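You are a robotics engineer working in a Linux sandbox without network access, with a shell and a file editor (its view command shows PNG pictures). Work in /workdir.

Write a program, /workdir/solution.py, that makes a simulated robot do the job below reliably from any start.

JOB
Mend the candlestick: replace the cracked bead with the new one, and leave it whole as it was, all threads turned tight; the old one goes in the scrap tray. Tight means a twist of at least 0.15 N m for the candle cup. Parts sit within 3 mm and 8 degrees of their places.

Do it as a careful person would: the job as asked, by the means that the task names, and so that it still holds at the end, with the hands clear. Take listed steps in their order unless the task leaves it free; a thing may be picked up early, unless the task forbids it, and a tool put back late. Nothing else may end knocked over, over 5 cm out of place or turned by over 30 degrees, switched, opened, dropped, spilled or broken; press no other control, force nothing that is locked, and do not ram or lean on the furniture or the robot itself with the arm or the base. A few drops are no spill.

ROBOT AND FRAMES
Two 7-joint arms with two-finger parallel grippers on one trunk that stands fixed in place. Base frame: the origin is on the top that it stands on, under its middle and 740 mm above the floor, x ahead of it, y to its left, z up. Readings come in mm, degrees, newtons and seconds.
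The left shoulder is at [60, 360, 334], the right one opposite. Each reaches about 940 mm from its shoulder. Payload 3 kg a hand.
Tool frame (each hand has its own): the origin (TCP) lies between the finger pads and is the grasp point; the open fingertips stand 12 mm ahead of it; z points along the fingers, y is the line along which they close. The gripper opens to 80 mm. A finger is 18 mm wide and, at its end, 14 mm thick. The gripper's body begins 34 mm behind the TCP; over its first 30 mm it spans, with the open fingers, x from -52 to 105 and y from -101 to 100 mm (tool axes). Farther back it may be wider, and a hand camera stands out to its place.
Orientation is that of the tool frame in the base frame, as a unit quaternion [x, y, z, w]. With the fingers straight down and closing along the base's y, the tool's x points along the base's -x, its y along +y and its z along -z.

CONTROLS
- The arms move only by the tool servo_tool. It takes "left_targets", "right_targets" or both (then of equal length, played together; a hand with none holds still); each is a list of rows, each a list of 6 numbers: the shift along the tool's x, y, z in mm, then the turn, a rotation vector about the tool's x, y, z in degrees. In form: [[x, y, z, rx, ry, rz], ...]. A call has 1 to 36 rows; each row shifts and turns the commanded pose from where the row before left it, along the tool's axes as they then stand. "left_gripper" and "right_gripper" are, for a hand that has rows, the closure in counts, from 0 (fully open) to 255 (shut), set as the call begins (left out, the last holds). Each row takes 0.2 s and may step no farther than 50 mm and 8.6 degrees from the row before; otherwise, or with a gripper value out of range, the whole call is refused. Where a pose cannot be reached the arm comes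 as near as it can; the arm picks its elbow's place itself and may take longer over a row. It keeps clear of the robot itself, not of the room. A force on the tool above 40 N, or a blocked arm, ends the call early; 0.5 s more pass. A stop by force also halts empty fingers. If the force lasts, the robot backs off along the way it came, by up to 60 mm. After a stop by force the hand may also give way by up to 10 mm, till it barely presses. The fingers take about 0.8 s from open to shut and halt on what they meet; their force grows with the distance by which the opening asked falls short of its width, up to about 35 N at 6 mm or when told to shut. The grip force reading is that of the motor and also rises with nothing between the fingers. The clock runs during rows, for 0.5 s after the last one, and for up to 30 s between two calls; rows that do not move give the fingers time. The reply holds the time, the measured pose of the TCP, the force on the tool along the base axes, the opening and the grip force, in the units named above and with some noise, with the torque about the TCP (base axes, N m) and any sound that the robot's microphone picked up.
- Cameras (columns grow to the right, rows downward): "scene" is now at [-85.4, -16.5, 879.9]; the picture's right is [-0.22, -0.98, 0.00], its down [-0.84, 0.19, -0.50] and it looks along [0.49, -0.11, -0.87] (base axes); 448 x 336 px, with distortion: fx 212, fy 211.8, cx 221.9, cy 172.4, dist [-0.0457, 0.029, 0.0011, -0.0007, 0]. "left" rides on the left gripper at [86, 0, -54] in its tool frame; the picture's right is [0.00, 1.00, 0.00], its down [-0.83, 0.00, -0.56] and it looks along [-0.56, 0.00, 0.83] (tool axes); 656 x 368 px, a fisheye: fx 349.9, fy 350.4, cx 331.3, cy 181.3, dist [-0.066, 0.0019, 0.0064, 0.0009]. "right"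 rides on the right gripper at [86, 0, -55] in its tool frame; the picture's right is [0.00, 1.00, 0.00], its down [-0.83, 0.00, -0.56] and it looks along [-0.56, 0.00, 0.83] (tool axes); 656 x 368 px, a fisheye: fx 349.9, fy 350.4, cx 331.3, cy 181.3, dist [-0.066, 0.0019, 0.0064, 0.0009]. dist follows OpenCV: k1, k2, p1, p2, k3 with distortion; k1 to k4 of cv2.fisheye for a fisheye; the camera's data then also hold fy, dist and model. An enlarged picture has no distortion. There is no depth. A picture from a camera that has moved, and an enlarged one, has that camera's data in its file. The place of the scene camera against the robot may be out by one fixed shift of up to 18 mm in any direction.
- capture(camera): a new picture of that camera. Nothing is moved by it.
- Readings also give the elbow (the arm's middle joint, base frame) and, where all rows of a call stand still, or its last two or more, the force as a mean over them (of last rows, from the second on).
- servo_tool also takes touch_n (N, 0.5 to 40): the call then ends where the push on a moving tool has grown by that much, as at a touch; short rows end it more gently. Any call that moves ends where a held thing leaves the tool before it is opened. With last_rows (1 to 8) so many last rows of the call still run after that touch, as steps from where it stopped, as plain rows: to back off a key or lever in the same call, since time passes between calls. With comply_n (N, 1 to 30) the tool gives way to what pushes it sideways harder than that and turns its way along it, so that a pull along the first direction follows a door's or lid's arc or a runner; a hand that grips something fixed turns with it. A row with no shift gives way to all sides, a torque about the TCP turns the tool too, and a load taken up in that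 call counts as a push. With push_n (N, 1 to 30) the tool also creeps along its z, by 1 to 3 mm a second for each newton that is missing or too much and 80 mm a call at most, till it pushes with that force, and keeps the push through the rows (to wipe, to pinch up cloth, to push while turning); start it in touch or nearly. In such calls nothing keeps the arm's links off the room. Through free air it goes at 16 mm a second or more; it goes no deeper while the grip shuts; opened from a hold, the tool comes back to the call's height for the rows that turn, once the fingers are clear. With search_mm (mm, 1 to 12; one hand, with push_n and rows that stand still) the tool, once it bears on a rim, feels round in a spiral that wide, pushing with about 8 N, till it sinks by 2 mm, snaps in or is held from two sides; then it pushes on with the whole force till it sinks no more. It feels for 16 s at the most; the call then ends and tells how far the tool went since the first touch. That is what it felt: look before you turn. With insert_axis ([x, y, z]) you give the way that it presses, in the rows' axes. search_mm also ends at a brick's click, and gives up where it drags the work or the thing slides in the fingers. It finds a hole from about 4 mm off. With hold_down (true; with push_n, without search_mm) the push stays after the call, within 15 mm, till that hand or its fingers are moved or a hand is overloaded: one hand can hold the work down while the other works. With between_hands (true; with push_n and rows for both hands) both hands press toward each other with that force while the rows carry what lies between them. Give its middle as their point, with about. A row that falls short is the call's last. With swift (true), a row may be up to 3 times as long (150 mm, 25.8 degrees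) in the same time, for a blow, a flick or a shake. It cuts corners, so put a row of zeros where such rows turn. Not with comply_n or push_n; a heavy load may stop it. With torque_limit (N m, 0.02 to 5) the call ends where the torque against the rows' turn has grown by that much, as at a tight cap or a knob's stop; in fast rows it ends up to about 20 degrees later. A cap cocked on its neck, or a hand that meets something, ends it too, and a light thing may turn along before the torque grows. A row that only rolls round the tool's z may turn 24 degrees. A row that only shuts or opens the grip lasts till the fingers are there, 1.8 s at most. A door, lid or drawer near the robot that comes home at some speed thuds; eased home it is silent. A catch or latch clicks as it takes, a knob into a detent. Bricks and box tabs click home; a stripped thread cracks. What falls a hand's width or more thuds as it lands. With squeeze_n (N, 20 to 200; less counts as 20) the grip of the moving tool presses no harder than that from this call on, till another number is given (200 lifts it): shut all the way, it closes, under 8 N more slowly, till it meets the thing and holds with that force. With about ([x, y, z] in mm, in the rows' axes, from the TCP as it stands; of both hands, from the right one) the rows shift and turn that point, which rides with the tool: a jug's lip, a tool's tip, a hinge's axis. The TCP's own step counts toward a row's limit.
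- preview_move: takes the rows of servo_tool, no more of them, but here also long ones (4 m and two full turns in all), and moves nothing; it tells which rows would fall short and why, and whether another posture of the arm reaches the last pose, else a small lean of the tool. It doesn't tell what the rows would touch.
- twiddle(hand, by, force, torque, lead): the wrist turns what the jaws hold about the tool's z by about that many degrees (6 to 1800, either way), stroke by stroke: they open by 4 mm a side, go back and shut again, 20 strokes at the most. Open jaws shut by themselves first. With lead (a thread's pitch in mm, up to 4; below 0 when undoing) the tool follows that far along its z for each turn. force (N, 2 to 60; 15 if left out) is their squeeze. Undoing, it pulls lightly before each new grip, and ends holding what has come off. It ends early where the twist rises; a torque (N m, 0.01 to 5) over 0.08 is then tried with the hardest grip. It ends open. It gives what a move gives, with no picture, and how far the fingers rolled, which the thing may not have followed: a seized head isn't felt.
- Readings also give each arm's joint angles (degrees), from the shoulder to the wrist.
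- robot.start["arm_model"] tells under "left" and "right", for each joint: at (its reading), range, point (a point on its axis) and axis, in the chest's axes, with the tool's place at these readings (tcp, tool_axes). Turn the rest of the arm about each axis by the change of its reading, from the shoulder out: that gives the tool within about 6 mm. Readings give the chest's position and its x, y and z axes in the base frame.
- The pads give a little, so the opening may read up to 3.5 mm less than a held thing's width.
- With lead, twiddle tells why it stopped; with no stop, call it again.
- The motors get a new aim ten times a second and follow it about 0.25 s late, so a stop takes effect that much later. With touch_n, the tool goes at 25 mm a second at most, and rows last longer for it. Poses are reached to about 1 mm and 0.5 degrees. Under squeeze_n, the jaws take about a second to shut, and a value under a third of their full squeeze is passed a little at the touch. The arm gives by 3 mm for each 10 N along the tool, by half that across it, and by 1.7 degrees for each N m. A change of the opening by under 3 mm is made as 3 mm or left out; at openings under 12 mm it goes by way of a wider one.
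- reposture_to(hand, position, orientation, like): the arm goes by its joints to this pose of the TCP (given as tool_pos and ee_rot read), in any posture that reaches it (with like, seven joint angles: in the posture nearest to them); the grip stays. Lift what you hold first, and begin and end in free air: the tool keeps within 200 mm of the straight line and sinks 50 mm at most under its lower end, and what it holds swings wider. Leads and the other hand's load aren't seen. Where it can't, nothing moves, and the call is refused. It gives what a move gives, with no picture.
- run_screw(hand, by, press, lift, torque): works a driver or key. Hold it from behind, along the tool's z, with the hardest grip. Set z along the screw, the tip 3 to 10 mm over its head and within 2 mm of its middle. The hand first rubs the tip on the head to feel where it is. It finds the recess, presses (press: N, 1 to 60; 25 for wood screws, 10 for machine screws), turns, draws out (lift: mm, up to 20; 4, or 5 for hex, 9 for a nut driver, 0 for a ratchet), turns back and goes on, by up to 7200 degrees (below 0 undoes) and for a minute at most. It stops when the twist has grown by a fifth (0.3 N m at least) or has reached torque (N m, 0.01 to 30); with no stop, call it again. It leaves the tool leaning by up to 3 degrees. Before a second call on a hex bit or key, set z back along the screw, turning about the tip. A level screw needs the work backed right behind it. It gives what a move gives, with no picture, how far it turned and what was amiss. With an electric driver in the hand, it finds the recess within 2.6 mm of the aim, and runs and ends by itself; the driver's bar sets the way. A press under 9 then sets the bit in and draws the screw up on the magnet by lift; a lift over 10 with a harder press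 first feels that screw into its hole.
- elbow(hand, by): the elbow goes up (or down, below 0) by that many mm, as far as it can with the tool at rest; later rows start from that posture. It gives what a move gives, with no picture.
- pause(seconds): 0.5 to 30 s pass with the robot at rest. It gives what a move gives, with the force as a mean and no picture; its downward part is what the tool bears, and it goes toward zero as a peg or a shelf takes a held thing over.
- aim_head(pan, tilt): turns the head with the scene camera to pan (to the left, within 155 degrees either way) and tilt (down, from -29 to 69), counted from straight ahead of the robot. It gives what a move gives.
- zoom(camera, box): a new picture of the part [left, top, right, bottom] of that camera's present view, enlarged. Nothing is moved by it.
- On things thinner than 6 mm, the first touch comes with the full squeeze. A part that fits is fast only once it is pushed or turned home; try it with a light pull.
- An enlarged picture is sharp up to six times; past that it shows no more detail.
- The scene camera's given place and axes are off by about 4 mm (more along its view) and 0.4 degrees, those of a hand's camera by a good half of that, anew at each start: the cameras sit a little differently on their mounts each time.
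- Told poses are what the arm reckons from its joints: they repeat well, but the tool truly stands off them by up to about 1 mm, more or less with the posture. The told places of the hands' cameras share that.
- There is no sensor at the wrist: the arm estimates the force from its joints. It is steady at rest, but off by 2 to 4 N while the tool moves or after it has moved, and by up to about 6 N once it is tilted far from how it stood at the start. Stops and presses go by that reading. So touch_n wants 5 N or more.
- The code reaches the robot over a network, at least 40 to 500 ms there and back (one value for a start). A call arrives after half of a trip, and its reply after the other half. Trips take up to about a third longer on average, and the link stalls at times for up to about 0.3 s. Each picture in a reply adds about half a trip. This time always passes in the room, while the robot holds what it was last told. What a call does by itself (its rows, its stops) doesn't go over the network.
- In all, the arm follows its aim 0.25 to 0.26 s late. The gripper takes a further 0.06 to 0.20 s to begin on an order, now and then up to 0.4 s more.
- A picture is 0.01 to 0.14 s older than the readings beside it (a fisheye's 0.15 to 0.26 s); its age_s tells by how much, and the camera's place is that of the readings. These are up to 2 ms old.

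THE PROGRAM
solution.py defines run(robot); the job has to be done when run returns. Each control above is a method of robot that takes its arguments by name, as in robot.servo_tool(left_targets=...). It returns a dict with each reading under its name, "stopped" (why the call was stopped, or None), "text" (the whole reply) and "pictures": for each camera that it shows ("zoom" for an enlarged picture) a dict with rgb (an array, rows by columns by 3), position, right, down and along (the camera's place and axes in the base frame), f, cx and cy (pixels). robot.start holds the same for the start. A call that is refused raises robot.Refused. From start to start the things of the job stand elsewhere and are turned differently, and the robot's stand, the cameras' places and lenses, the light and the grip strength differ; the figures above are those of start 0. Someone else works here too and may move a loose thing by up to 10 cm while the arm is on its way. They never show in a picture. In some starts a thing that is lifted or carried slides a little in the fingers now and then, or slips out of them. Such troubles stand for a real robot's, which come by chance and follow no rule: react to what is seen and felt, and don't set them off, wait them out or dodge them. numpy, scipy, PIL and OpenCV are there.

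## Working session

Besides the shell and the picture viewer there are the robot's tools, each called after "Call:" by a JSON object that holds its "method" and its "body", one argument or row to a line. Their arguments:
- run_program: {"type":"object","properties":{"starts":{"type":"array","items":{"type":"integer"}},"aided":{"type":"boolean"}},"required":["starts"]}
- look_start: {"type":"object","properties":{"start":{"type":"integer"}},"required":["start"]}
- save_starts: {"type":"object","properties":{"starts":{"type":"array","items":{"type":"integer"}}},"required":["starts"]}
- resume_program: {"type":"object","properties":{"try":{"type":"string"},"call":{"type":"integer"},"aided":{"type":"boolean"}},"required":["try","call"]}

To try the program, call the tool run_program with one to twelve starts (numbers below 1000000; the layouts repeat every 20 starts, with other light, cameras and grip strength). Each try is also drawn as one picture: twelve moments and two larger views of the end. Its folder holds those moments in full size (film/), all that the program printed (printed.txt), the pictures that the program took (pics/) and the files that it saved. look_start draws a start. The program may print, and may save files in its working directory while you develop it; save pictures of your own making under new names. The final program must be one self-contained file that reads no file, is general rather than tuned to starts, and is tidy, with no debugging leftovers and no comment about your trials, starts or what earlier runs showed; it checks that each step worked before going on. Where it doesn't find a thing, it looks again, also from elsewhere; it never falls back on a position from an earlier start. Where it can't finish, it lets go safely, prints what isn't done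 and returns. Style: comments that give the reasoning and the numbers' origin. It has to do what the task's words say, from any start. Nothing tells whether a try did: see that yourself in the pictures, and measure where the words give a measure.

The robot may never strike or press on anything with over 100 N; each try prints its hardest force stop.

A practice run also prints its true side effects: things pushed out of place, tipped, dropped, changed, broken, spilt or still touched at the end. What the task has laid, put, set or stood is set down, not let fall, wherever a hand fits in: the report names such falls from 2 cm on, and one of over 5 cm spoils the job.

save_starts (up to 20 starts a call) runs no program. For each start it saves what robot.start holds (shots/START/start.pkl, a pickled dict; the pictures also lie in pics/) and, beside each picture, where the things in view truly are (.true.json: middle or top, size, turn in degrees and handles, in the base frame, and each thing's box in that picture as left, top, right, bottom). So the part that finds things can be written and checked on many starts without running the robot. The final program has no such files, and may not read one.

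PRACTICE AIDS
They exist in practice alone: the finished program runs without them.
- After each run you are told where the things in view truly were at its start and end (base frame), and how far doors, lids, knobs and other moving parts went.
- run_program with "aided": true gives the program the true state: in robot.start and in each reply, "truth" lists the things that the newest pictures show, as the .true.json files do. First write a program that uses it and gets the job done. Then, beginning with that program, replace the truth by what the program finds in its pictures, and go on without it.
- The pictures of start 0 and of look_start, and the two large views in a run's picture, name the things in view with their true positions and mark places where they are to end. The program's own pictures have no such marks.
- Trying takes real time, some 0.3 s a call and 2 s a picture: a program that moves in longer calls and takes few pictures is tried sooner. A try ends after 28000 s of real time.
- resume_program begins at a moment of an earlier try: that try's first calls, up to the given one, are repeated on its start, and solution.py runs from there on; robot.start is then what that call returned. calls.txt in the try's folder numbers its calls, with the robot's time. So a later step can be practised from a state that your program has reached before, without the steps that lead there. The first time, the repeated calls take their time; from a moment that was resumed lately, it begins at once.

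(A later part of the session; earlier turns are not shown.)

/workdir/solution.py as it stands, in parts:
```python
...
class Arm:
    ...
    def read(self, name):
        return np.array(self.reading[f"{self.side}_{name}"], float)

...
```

Call:
{"method": "run_program", "body": {
  "starts": [312,313,314,315,316,317,318,319,320,321,322,323]
}}

```text
start 312: the program ran to its end; ended at 520 s after 457 calls; force stops 0; side effects: none; picture: runs/031_start312/film.png
truly, at the start (base frame, mm): candlestick foot middle [225.0, -190.0, 70.0], turned 54.0 degrees; large teal bead middle [225.0, -190.0, 41.0], turned 54.0 degrees; large cream bead middle [225.0, -190.0, 66.0], turned 54.0 degrees; new bead middle [288.0, -355.0, 20.0], turned 114.0 degrees; large yellow bead middle [225.0, -190.0, 118.0], turned 54.0 degrees; candle cup middle [225.0, -190.0, 149.0], turned 54.0 degrees; cracked bead middle [225.0, -190.0, 90.0], turned 54.0 degrees; scrap top [306.0, 132.0, 4.0], turned 96.0 degrees; spares tray middle [288.0, -355.0, 11.0], turned 114.0 degrees
truly, at the end (base frame, mm): candlestick foot middle [225.0, -196.0, 70.0], turned 47.0 degrees; large teal bead middle [225.0, -196.0, 41.0], turned 47.0 degrees; large cream bead middle [225.0, -196.0, 66.0], turned 47.0 degrees; new bead middle [225.0, -196.0, 90.0], turned 104.0 degrees; large yellow bead middle [225.0, -196.0, 118.0], turned 16.0 degrees; candle cup middle [225.0, -196.0, 149.0], turned -60.0 degrees; cracked bead middle [311.0, 132.0, 20.0], turned 87.0 degrees; scrap top [306.0, 132.0, 4.0], turned 96.0 degrees; scrap tray middle [306.0, 132.0, 11.0], turned 96.0 degrees
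Setback: the cup is not where it lay
The candlestick is mended, the cup tightened with 0.40 N m.

start 313: the program ran to its end; ended at 498 s after 456 calls; force stops 0; side effects: none; picture: runs/031_start313/film.png
truly, at the start (base frame, mm): candlestick foot middle [354.0, -145.0, 70.0], turned 76.0 degrees; large teal bead middle [354.0, -145.0, 41.0], turned 76.0 degrees; large cream bead middle [354.0, -145.0, 66.0], turned 76.0 degrees; new bead middle [351.0, -331.0, 20.0], turned 118.0 degrees; large yellow bead middle [354.0, -145.0, 118.0], turned 76.0 degrees; candle cup middle [354.0, -145.0, 149.0], turned 76.0 degrees; cracked bead middle [354.0, -145.0, 90.0], turned 76.0 degrees; scrap top [339.0, 192.0, 4.0], turned 72.0 degrees; spares tray middle [351.0, -331.0, 11.0], turned 118.0 degrees; scrap tray middle [339.0, 192.0, 11.0], turned 72.0 degrees
truly, at the end (base frame, mm): candlestick foot middle [347.0, -160.0, 70.0], turned 67.0 degrees; large teal bead middle [347.0, -161.0, 41.0], turned 66.0 degrees; large cream bead middle [347.0, -161.0, 66.0], turned 66.0 degrees; new bead middle [346.0, -161.0, 90.0], turned 110.0 degrees; large yellow bead middle [346.0, -161.0, 118.0], turned 66.0 degrees; candle cup middle [347.0, -160.0, 149.0], turned -96.0 degrees; cracked bead middle [342.0, 191.0, 20.0], turned 80.0 degrees; scrap top [339.0, 192.0, 4.0], turned 72.0 degrees; scrap tray middle [339.0, 192.0, 11.0], turned 72.0 degrees; spares tray middle [351.0, -331.0, 11.0], turned 118.0 degrees
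The candlestick is mended, the cup tightened with 0.34 N m.

start 314: the program ran to its end; ended at 463 s after 434 calls; force stops 0; side effects: none; picture: runs/031_start314/film.png
truly, at the start (base frame, mm): candlestick foot middle [369.0, -46.0, 70.0], turned 78.0 degrees; large teal bead middle [369.0, -46.0, 41.0], turned 78.0 degrees; large cream bead middle [369.0, -46.0, 66.0], turned 78.0 degrees; new bead middle [350.0, -303.0, 20.0], turned 114.0 degrees; large yellow bead middle [369.0, -46.0, 118.0], turned 78.0 degrees; candle cup middle [369.0, -46.0, 149.0], turned 78.0 degrees; cracked bead middle [369.0, -46.0, 90.0], turned 78.0 degrees; scrap top [293.0, 166.0, 4.0], turned 71.0 degrees; spares tray middle [350.0, -303.0, 11.0], turned 114.0 degrees; scrap tray middle [293.0, 166.0, 11.0], turned 71.0 degrees
truly, at the end (base frame, mm): candlestick foot middle [375.0, -39.0, 70.0], turned 64.0 degrees; large teal bead middle [376.0, -39.0, 41.0], turned 64.0 degrees; large cream bead middle [376.0, -39.0, 66.0], turned 63.0 degrees; new bead middle [376.0, -39.0, 90.0], turned 121.0 degrees; large yellow bead middle [375.0, -40.0, 118.0], turned 71.0 degrees; candle cup middle [375.0, -39.0, 149.0], turned -71.0 degrees; cracked bead middle [298.0, 164.0, 20.0], turned 44.0 degrees; scrap top [293.0, 166.0, 4.0], turned 71.0 degrees; scrap tray middle [293.0, 166.0, 11.0], turned 71.0 degrees; spares tray middle [350.0, -303.0, 11.0], turned 114.0 degrees
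The candlestick is mended, the cup tightened with 0.41 N m.

start 315: the program ran to its end; ended at 557 s after 442 calls; force stops 0; side effects: none; picture: runs/031_start315/film.png
truly, at the start (base frame, mm): candlestick foot middle [316.0, -81.0, 70.0], turned 149.0 degrees; large teal bead middle [316.0, -81.0, 41.0], turned 149.0 degrees; large cream bead middle [316.0, -81.0, 66.0], turned 149.0 degrees; new bead middle [333.0, -360.0, 20.0], turned 112.0 degrees; large yellow bead middle [316.0, -81.0, 118.0], turned 149.0 degrees; candle cup middle [316.0, -81.0, 149.0], turned 149.0 degrees; cracked bead middle [316.0, -81.0, 90.0], turned 149.0 degrees; scrap top [395.0, 120.0, 4.0], turned 108.0 degrees; spares tray middle [333.0, -360.0, 11.0], turned 112.0 degrees; scrap tray middle [395.0, 120.0, 11.0], turned 108.0 degrees
truly, at the end (base frame, mm): candlestick foot middle [318.0, -83.0, 70.0], turned 145.0 degrees; large teal bead middle [318.0, -83.0, 41.0], turned 145.0 degrees; large cream bead middle [318.0, -83.0, 66.0], turned 144.0 degrees; new bead middle [318.0, -82.0, 90.0], turned 114.0 degrees; large yellow bead middle [318.0, -82.0, 118.0], turned 105.0 degrees; candle cup middle [318.0, -83.0, 149.0], turned 4.0 degrees; cracked bead middle [400.0, 120.0, 20.0], turned 174.0 degrees; scrap top [396.0, 120.0, 4.0], turned 108.0 degrees; scrap tray middle [396.0, 120.0, 11.0], turned 108.0 degrees
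The candlestick is mended, the cup tightened with 0.52 N m.

start 316: the program ran to its end; ended at 506 s after 448 calls; force stops 0; side effects: none; picture: runs/031_start316/film.png
truly, at the start (base frame, mm): candlestick foot middle [174.0, -131.0, 70.0], turned 139.0 degrees; large teal bead middle [174.0, -131.0, 41.0], turned 139.0 degrees; new bead middle [329.0, -274.0, 20.0], turned 103.0 degrees; candle cup middle [174.0, -131.0, 149.0], turned 139.0 degrees; cracked bead middle [174.0, -131.0, 90.0], turned 139.0 degrees; scrap top [266.0, 207.0, 4.0], turned 120.0 degrees; spares tray middle [329.0, -274.0, 11.0], turned 103.0 degrees
truly, at the end (base frame, mm): candlestick foot middle [173.0, -131.0, 70.0], turned 130.0 degrees; large teal bead middle [173.0, -131.0, 41.0], turned 129.0 degrees; large cream bead middle [173.0, -131.0, 66.0], turned 129.0 degrees; new bead middle [173.0, -132.0, 90.0], turned 84.0 degrees; large yellow bead middle [174.0, -132.0, 118.0], turned 101.0 degrees; candle cup middle [173.0, -131.0, 149.0], turned 9.0 degrees; cracked bead middle [272.0, 208.0, 20.0], turned 162.0 degrees; scrap top [266.0, 207.0, 4.0], turned 120.0 degrees; scrap tray middle [266.0, 207.0, 11.0], turned 120.0 degrees; spares tray middle [329.0, -274.0, 11.0], turned 103.0 degrees
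The candlestick is mended, the cup tightened with 0.52 N m.

start 317: the program ran to its end; ended at 585 s after 508 calls; force stops 0; side effects: none; picture: runs/031_start317/film.png
truly, at the start (base frame, mm): candlestick foot middle [222.0, -221.0, 70.0], turned 136.0 degrees; large teal bead middle [222.0, -221.0, 41.0], turned 136.0 degrees; large cream bead middle [222.0, -221.0, 66.0], turned 136.0 degrees; new bead middle [391.0, -300.0, 20.0], turned 112.0 degrees; large yellow bead middle [222.0, -221.0, 118.0], turned 136.0 degrees; candle cup middle [222.0, -221.0, 149.0], turned 136.0 degrees; cracked bead middle [222.0, -221.0, 90.0], turned 136.0 degrees; scrap top [326.0, 195.0, 4.0], turned 119.0 degrees; spares tray middle [391.0, -300.0, 11.0], turned 112.0 degrees
truly, at the end (base frame, mm): candlestick foot middle [224.0, -225.0, 70.0], turned 134.0 degrees; large teal bead middle [224.0, -225.0, 41.0], turned 134.0 degrees; large cream bead middle [224.0, -226.0, 66.0], turned 135.0 degrees; new bead middle [224.0, -225.0, 90.0], turned 86.0 degrees; large yellow bead middle [224.0, -225.0, 118.0], turned 137.0 degrees; candle cup middle [224.0, -225.0, 149.0], turned 65.0 degrees; cracked bead middle [331.0, 195.0, 20.0], turned 156.0 degrees; scrap top [326.0, 195.0, 4.0], turned 119.0 degrees; scrap tray middle [326.0, 195.0, 11.0], turned 119.0 degrees; spares tray middle [391.0, -300.0, 11.0], turned 112.0 degrees
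Setback: the yellow bead is not where it lay
The candlestick is mended, the cup tightened with 0.56 N m.

start 318: the program ran to its end; ended at 554 s after 487 calls; force stops 0; side effects: none; picture: runs/031_start318/film.png
truly, at the start (base frame, mm): candlestick foot middle [289.0, -95.0, 70.0], turned 45.0 degrees; large teal bead middle [289.0, -95.0, 41.0], turned 45.0 degrees; large cream bead middle [289.0, -95.0, 66.0], turned 45.0 degrees; new bead middle [325.0, -324.0, 20.0], turned 116.0 degrees; large yellow bead middle [289.0, -95.0, 118.0], turned 45.0 degrees; candle cup middle [289.0, -95.0, 149.0], turned 45.0 degrees; cracked bead middle [289.0, -95.0, 90.0], turned 45.0 degrees; scrap top [374.0, 147.0, 4.0], turned 84.0 degrees; spares tray middle [325.0, -324.0, 11.0], turned 116.0 degrees; scrap tray middle [374.0, 147.0, 11.0], turned 84.0 degrees
truly, at the end (base frame, mm): candlestick foot middle [288.0, -95.0, 70.0], turned 41.0 degrees; large teal bead middle [288.0, -95.0, 41.0], turned 41.0 degrees; large cream bead middle [288.0, -95.0, 66.0], turned 40.0 degrees; new bead middle [288.0, -95.0, 90.0], turned 113.0 degrees; large yellow bead middle [289.0, -96.0, 118.0], turned 54.0 degrees; candle cup middle [288.0, -95.0, 149.0], turned -33.0 degrees; cracked bead middle [378.0, 148.0, 20.0], turned 60.0 degrees; scrap top [374.0, 147.0, 4.0], turned 84.0 degrees; scrap tray middle [374.0, 147.0, 11.0], turned 84.0 degrees; spares tray middle [325.0, -324.0, 11.0], turned 116.0 degrees
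Setback: the cup slipped from the fingers
The candlestick is mended, the cup tightened with 0.52 N m.

start 319: the program ran to its end; ended at 689 s after 610 calls; force stops 0; side effects: none; picture: runs/031_start319/film.png
truly, at the start (base frame, mm): candlestick foot middle [254.0, -100.0, 70.0], turned 37.0 degrees; large teal bead middle [254.0, -100.0, 41.0], turned 37.0 degrees; large cream bead middle [254.0, -100.0, 66.0], turned 37.0 degrees; new bead middle [278.0, -341.0, 20.0], turned 100.0 degrees; candle cup middle [254.0, -100.0, 149.0], turned 37.0 degrees; cracked bead middle [254.0, -100.0, 90.0], turned 37.0 degrees; scrap top [363.0, 187.0, 4.0], turned 73.0 degrees; scrap tray middle [363.0, 187.0, 11.0], turned 73.0 degrees; spares tray middle [278.0, -341.0, 11.0], turned 100.0 degrees
truly, at the end (base frame, mm): candlestick foot middle [253.0, -104.0, 70.0], turned 31.0 degrees; large teal bead middle [253.0, -104.0, 41.0], turned 30.0 degrees; large cream bead middle [253.0, -104.0, 66.0], turned 30.0 degrees; new bead middle [253.0, -105.0, 90.0], turned 95.0 degrees; large yellow bead middle [253.0, -104.0, 118.0], turned 47.0 degrees; candle cup middle [253.0, -104.0, 149.0], turned -85.0 degrees; cracked bead middle [367.0, 187.0, 20.0], turned 61.0 degrees; scrap top [363.0, 187.0, 4.0], turned 73.0 degrees; scrap tray middle [363.0, 187.0, 11.0], turned 73.0 degrees
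Setback: the cup slipped from the fingers
Setback: the cup slipped from the fingers
The candlestick is mended, the cup tightened with 0.34 N m.

start 320: the program ran to its end; ended at 657 s after 465 calls; force stops 0; side effects: none; picture: runs/031_start320/film.png
truly, at the start (base frame, mm): candlestick foot middle [407.0, -84.0, 70.0], turned 126.0 degrees; large teal bead middle [407.0, -84.0, 41.0], turned 126.0 degrees; large cream bead middle [407.0, -84.0, 66.0], turned 126.0 degrees; new bead middle [300.0, -305.0, 20.0], turned 119.0 degrees; large yellow bead middle [407.0, -84.0, 118.0], turned 126.0 degrees; candle cup middle [407.0, -84.0, 149.0], turned 126.0 degrees; cracked bead middle [407.0, -84.0, 90.0], turned 126.0 degrees; scrap top [413.0, 116.0, 4.0], turned 129.0 degrees; spares tray middle [300.0, -305.0, 11.0], turned 119.0 degrees; scrap tray middle [413.0, 116.0, 11.0], turned 129.0 degrees
truly, at the end (base frame, mm): candlestick foot middle [409.0, -86.0, 70.0], turned 121.0 degrees; large teal bead middle [410.0, -86.0, 41.0], turned 121.0 degrees; large cream bead middle [410.0, -86.0, 66.0], turned 120.0 degrees; new bead middle [409.0, -86.0, 90.0], turned 129.0 degrees; large yellow bead middle [409.0, -86.0, 118.0], turned 39.0 degrees; candle cup middle [409.0, -86.0, 149.0], turned 105.0 degrees; cracked bead middle [413.0, 111.0, 20.0], turned 129.0 degrees; scrap top [412.0, 116.0, 4.0], turned 129.0 degrees; scrap tray middle [412.0, 116.0, 11.0], turned 129.0 degrees; spares tray middle [300.0, -305.0, 11.0], turned 119.0 degrees
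The candlestick is mended, the cup tightened with 0.39 N m.

start 321: the program ran to its end; ended at 530 s after 468 calls; force stops 0; side effects: none; picture: runs/031_start321/film.png
truly, at the start (base frame, mm): candlestick foot middle [257.0, -63.0, 70.0], turned 81.0 degrees; large teal bead middle [257.0, -63.0, 41.0], turned 81.0 degrees; large cream bead middle [257.0, -63.0, 66.0], turned 81.0 degrees; new bead middle [301.0, -309.0, 20.0], turned 109.0 degrees; candle cup middle [257.0, -63.0, 149.0], turned 81.0 degrees; cracked bead middle [257.0, -63.0, 90.0], turned 81.0 degrees; scrap top [290.0, 125.0, 4.0], turned 65.0 degrees; spares tray middle [301.0, -309.0, 11.0], turned 109.0 degrees; scrap tray middle [290.0, 125.0, 11.0], turned 65.0 degrees
truly, at the end (base frame, mm): candlestick foot middle [254.0, -64.0, 70.0], turned 78.0 degrees; large teal bead middle [253.0, -64.0, 41.0], turned 78.0 degrees; large cream bead middle [253.0, -64.0, 66.0], turned 78.0 degrees; new bead middle [254.0, -63.0, 90.0], turned 115.0 degrees; large yellow bead middle [254.0, -64.0, 118.0], turned 43.0 degrees; candle cup middle [254.0, -64.0, 149.0], turned 68.0 degrees; cracked bead middle [296.0, 123.0, 20.0], turned 110.0 degrees; scrap top [290.0, 124.0, 4.0], turned 65.0 degrees; scrap tray middle [290.0, 124.0, 11.0], turned 65.0 degrees; spares tray middle [301.0, -309.0, 11.0], turned 109.0 degrees
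Setback: the cup is not where it lay
The candlestick is mended, the cup tightened with 0.44 N m.

start 322: the program ran to its end; ended at 508 s after 431 calls; force stops 0; side effects: none; picture: runs/031_start322/film.png
truly, at the start (base frame, mm): candlestick foot middle [222.0, -39.0, 70.0], turned 61.0 degrees; large teal bead middle [222.0, -39.0, 41.0], turned 61.0 degrees; large cream bead middle [222.0, -39.0, 66.0], turned 61.0 degrees; new bead middle [341.0, -234.0, 20.0], turned 58.0 degrees; large yellow bead middle [222.0, -39.0, 118.0], turned 61.0 degrees; candle cup middle [222.0, -39.0, 149.0], turned 61.0 degrees; cracked bead middle [222.0, -39.0, 90.0], turned 61.0 degrees; scrap top [239.0, 191.0, 4.0], turned 66.0 degrees; spares tray middle [341.0, -234.0, 11.0], turned 58.0 degrees; scrap tray middle [239.0, 191.0, 11.0], turned 66.0 degrees
truly, at the end (base frame, mm): candlestick foot middle [209.0, -30.0, 70.0], turned 50.0 degrees; large teal bead middle [209.0, -30.0, 41.0], turned 49.0 degrees; large cream bead middle [209.0, -30.0, 66.0], turned 49.0 degrees; new bead middle [209.0, -30.0, 90.0], turned 41.0 degrees; large yellow bead middle [209.0, -30.0, 118.0], turned 25.0 degrees; candle cup middle [209.0, -30.0, 149.0], turned -9.0 degrees; cracked bead middle [242.0, 189.0, 20.0], turned 24.0 degrees; scrap top [239.0, 191.0, 4.0], turned 66.0 degrees; spares tray middle [341.0, -234.0, 11.0], turned 58.0 degrees; scrap tray middle [239.0, 191.0, 11.0], turned 66.0 degrees
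Setback: the yellow bead is not where it lay
The candlestick is mended, the cup tightened with 0.54 N m.

start 323: the program ran to its end; ended at 515 s after 437 calls; force stops 0; side effects: none; picture: runs/031_start323/film.png
truly, at the start (base frame, mm): candlestick foot middle [231.0, -49.0, 70.0], turned 119.0 degrees; large teal bead middle [231.0, -49.0, 41.0], turned 119.0 degrees; large cream bead middle [231.0, -49.0, 66.0], turned 119.0 degrees; new bead middle [323.0, -297.0, 20.0], turned 97.0 degrees; large yellow bead middle [231.0, -49.0, 118.0], turned 119.0 degrees; candle cup middle [231.0, -49.0, 149.0], turned 119.0 degrees; cracked bead middle [231.0, -49.0, 90.0], turned 119.0 degrees; scrap top [289.0, 270.0, 4.0], turned 124.0 degrees; spares tray middle [323.0, -297.0, 11.0], turned 97.0 degrees; scrap tray middle [289.0, 270.0, 11.0], turned 124.0 degrees
truly, at the end (base frame, mm): candlestick foot middle [230.0, -52.0, 70.0], turned 108.0 degrees; large teal bead middle [230.0, -52.0, 41.0], turned 108.0 degrees; large cream bead middle [230.0, -52.0, 66.0], turned 108.0 degrees; new bead middle [230.0, -52.0, 90.0], turned 97.0 degrees; large yellow bead middle [230.0, -52.0, 118.0], turned 107.0 degrees; candle cup middle [230.0, -52.0, 149.0], turned -18.0 degrees; cracked bead middle [292.0, 268.0, 20.0], turned 121.0 degrees; scrap top [289.0, 270.0, 4.0], turned 124.0 degrees; scrap tray middle [289.0, 270.0, 11.0], turned 124.0 degrees; spares tray middle [323.0, -297.0, 11.0], turned 97.0 degrees
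The candlestick is mended, the cup tightened with 0.39 N m.
```

```bash
cd /workdir && wc -l solution.py && python -c "import ast;ast.parse(open('solution.py').read());print('ok')" && ls runs | tail -15 && grep -n -i -E "open\(|pickle|truth|imwrite|\.save\(|debug|start [0-9]" solution.py | head -20; ls runs/031_start319
```

```text
1395 solution.py
ok
030_start227
030_start230
030_start237
031_start312
031_start313
031_start314
031_start315
031_start316
031_start317
031_start318
031_start319
031_start320
031_start321
031_start322
031_start323
calls.txt
film
film.png
pics
printed.txt
solution.py
```

View /workdir/runs/031_start319/film.png

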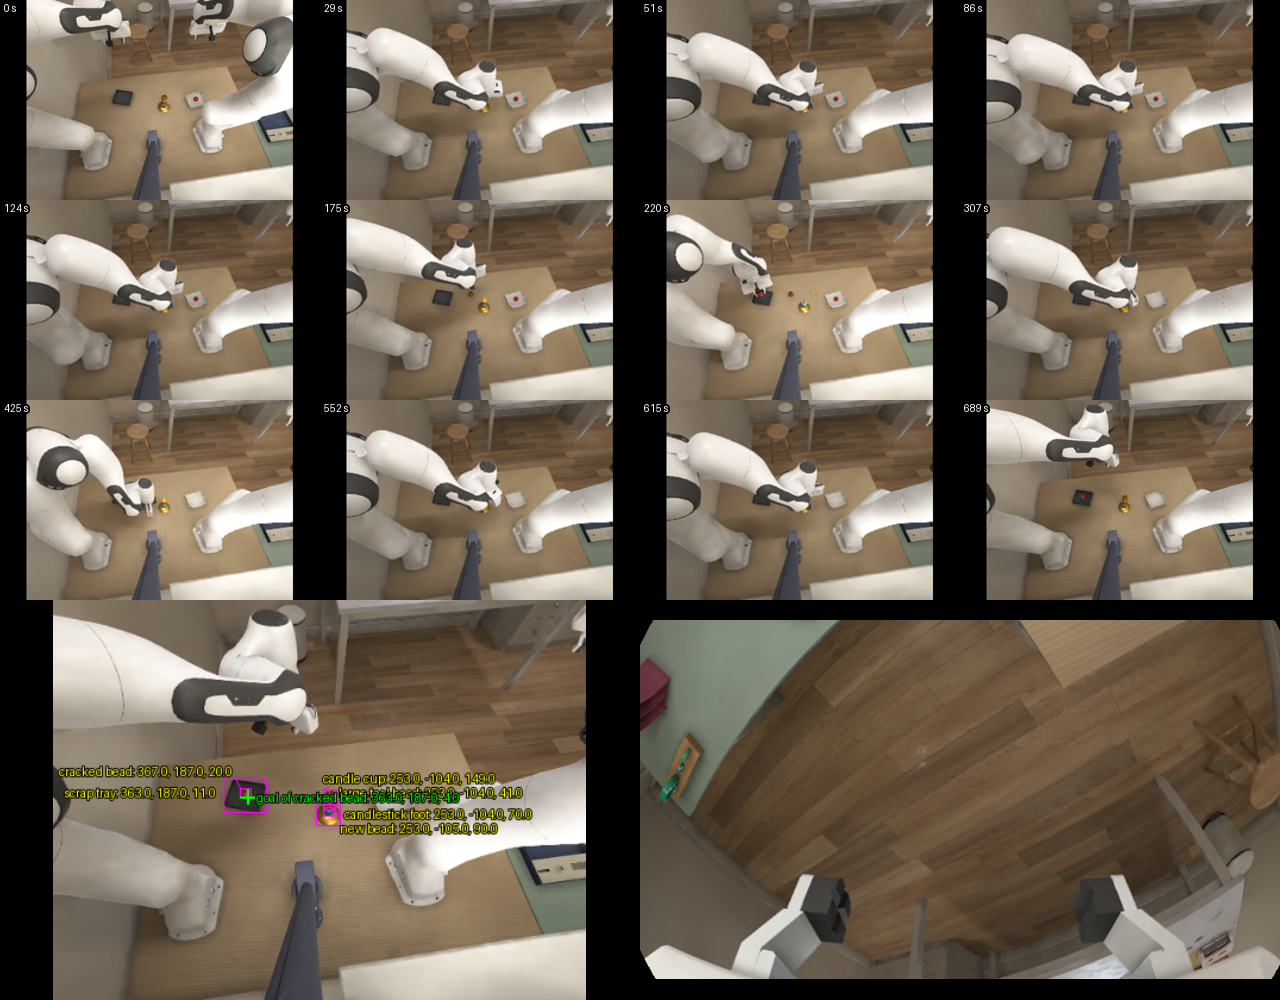

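```bash
cd /workdir && cmp solution.py runs/031_start319/solution.py && echo same; for s in 312 313 314 315 316 317 318 319 320 321 322 323; do echo "== $s"; cat runs/031_start$s/printed.txt | head -20; done
```

```text
same
== 312
Setback: the cup is not where it lay
The candlestick is mended, the cup tightened with 0.40 N m.
== 313
The candlestick is mended, the cup tightened with 0.34 N m.
== 314
The candlestick is mended, the cup tightened with 0.41 N m.
== 315
The candlestick is mended, the cup tightened with 0.52 N m.
== 316
The candlestick is mended, the cup tightened with 0.52 N m.
== 317
Setback: the yellow bead is not where it lay
The candlestick is mended, the cup tightened with 0.56 N m.
== 318
Setback: the cup slipped from the fingers
The candlestick is mended, the cup tightened with 0.52 N m.
== 319
Setback: the cup slipped from the fingers
Setback: the cup slipped from the fingers
The candlestick is mended, the cup tightened with 0.34 N m.
== 320
The candlestick is mended, the cup tightened with 0.39 N m.
== 321
Setback: the cup is not where it lay
The candlestick is mended, the cup tightened with 0.44 N m.
== 322
Setback: the yellow bead is not where it lay
The candlestick is mended, the cup tightened with 0.54 N m.
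== 323
The candlestick is mended, the cup tightened with 0.39 N m.
```

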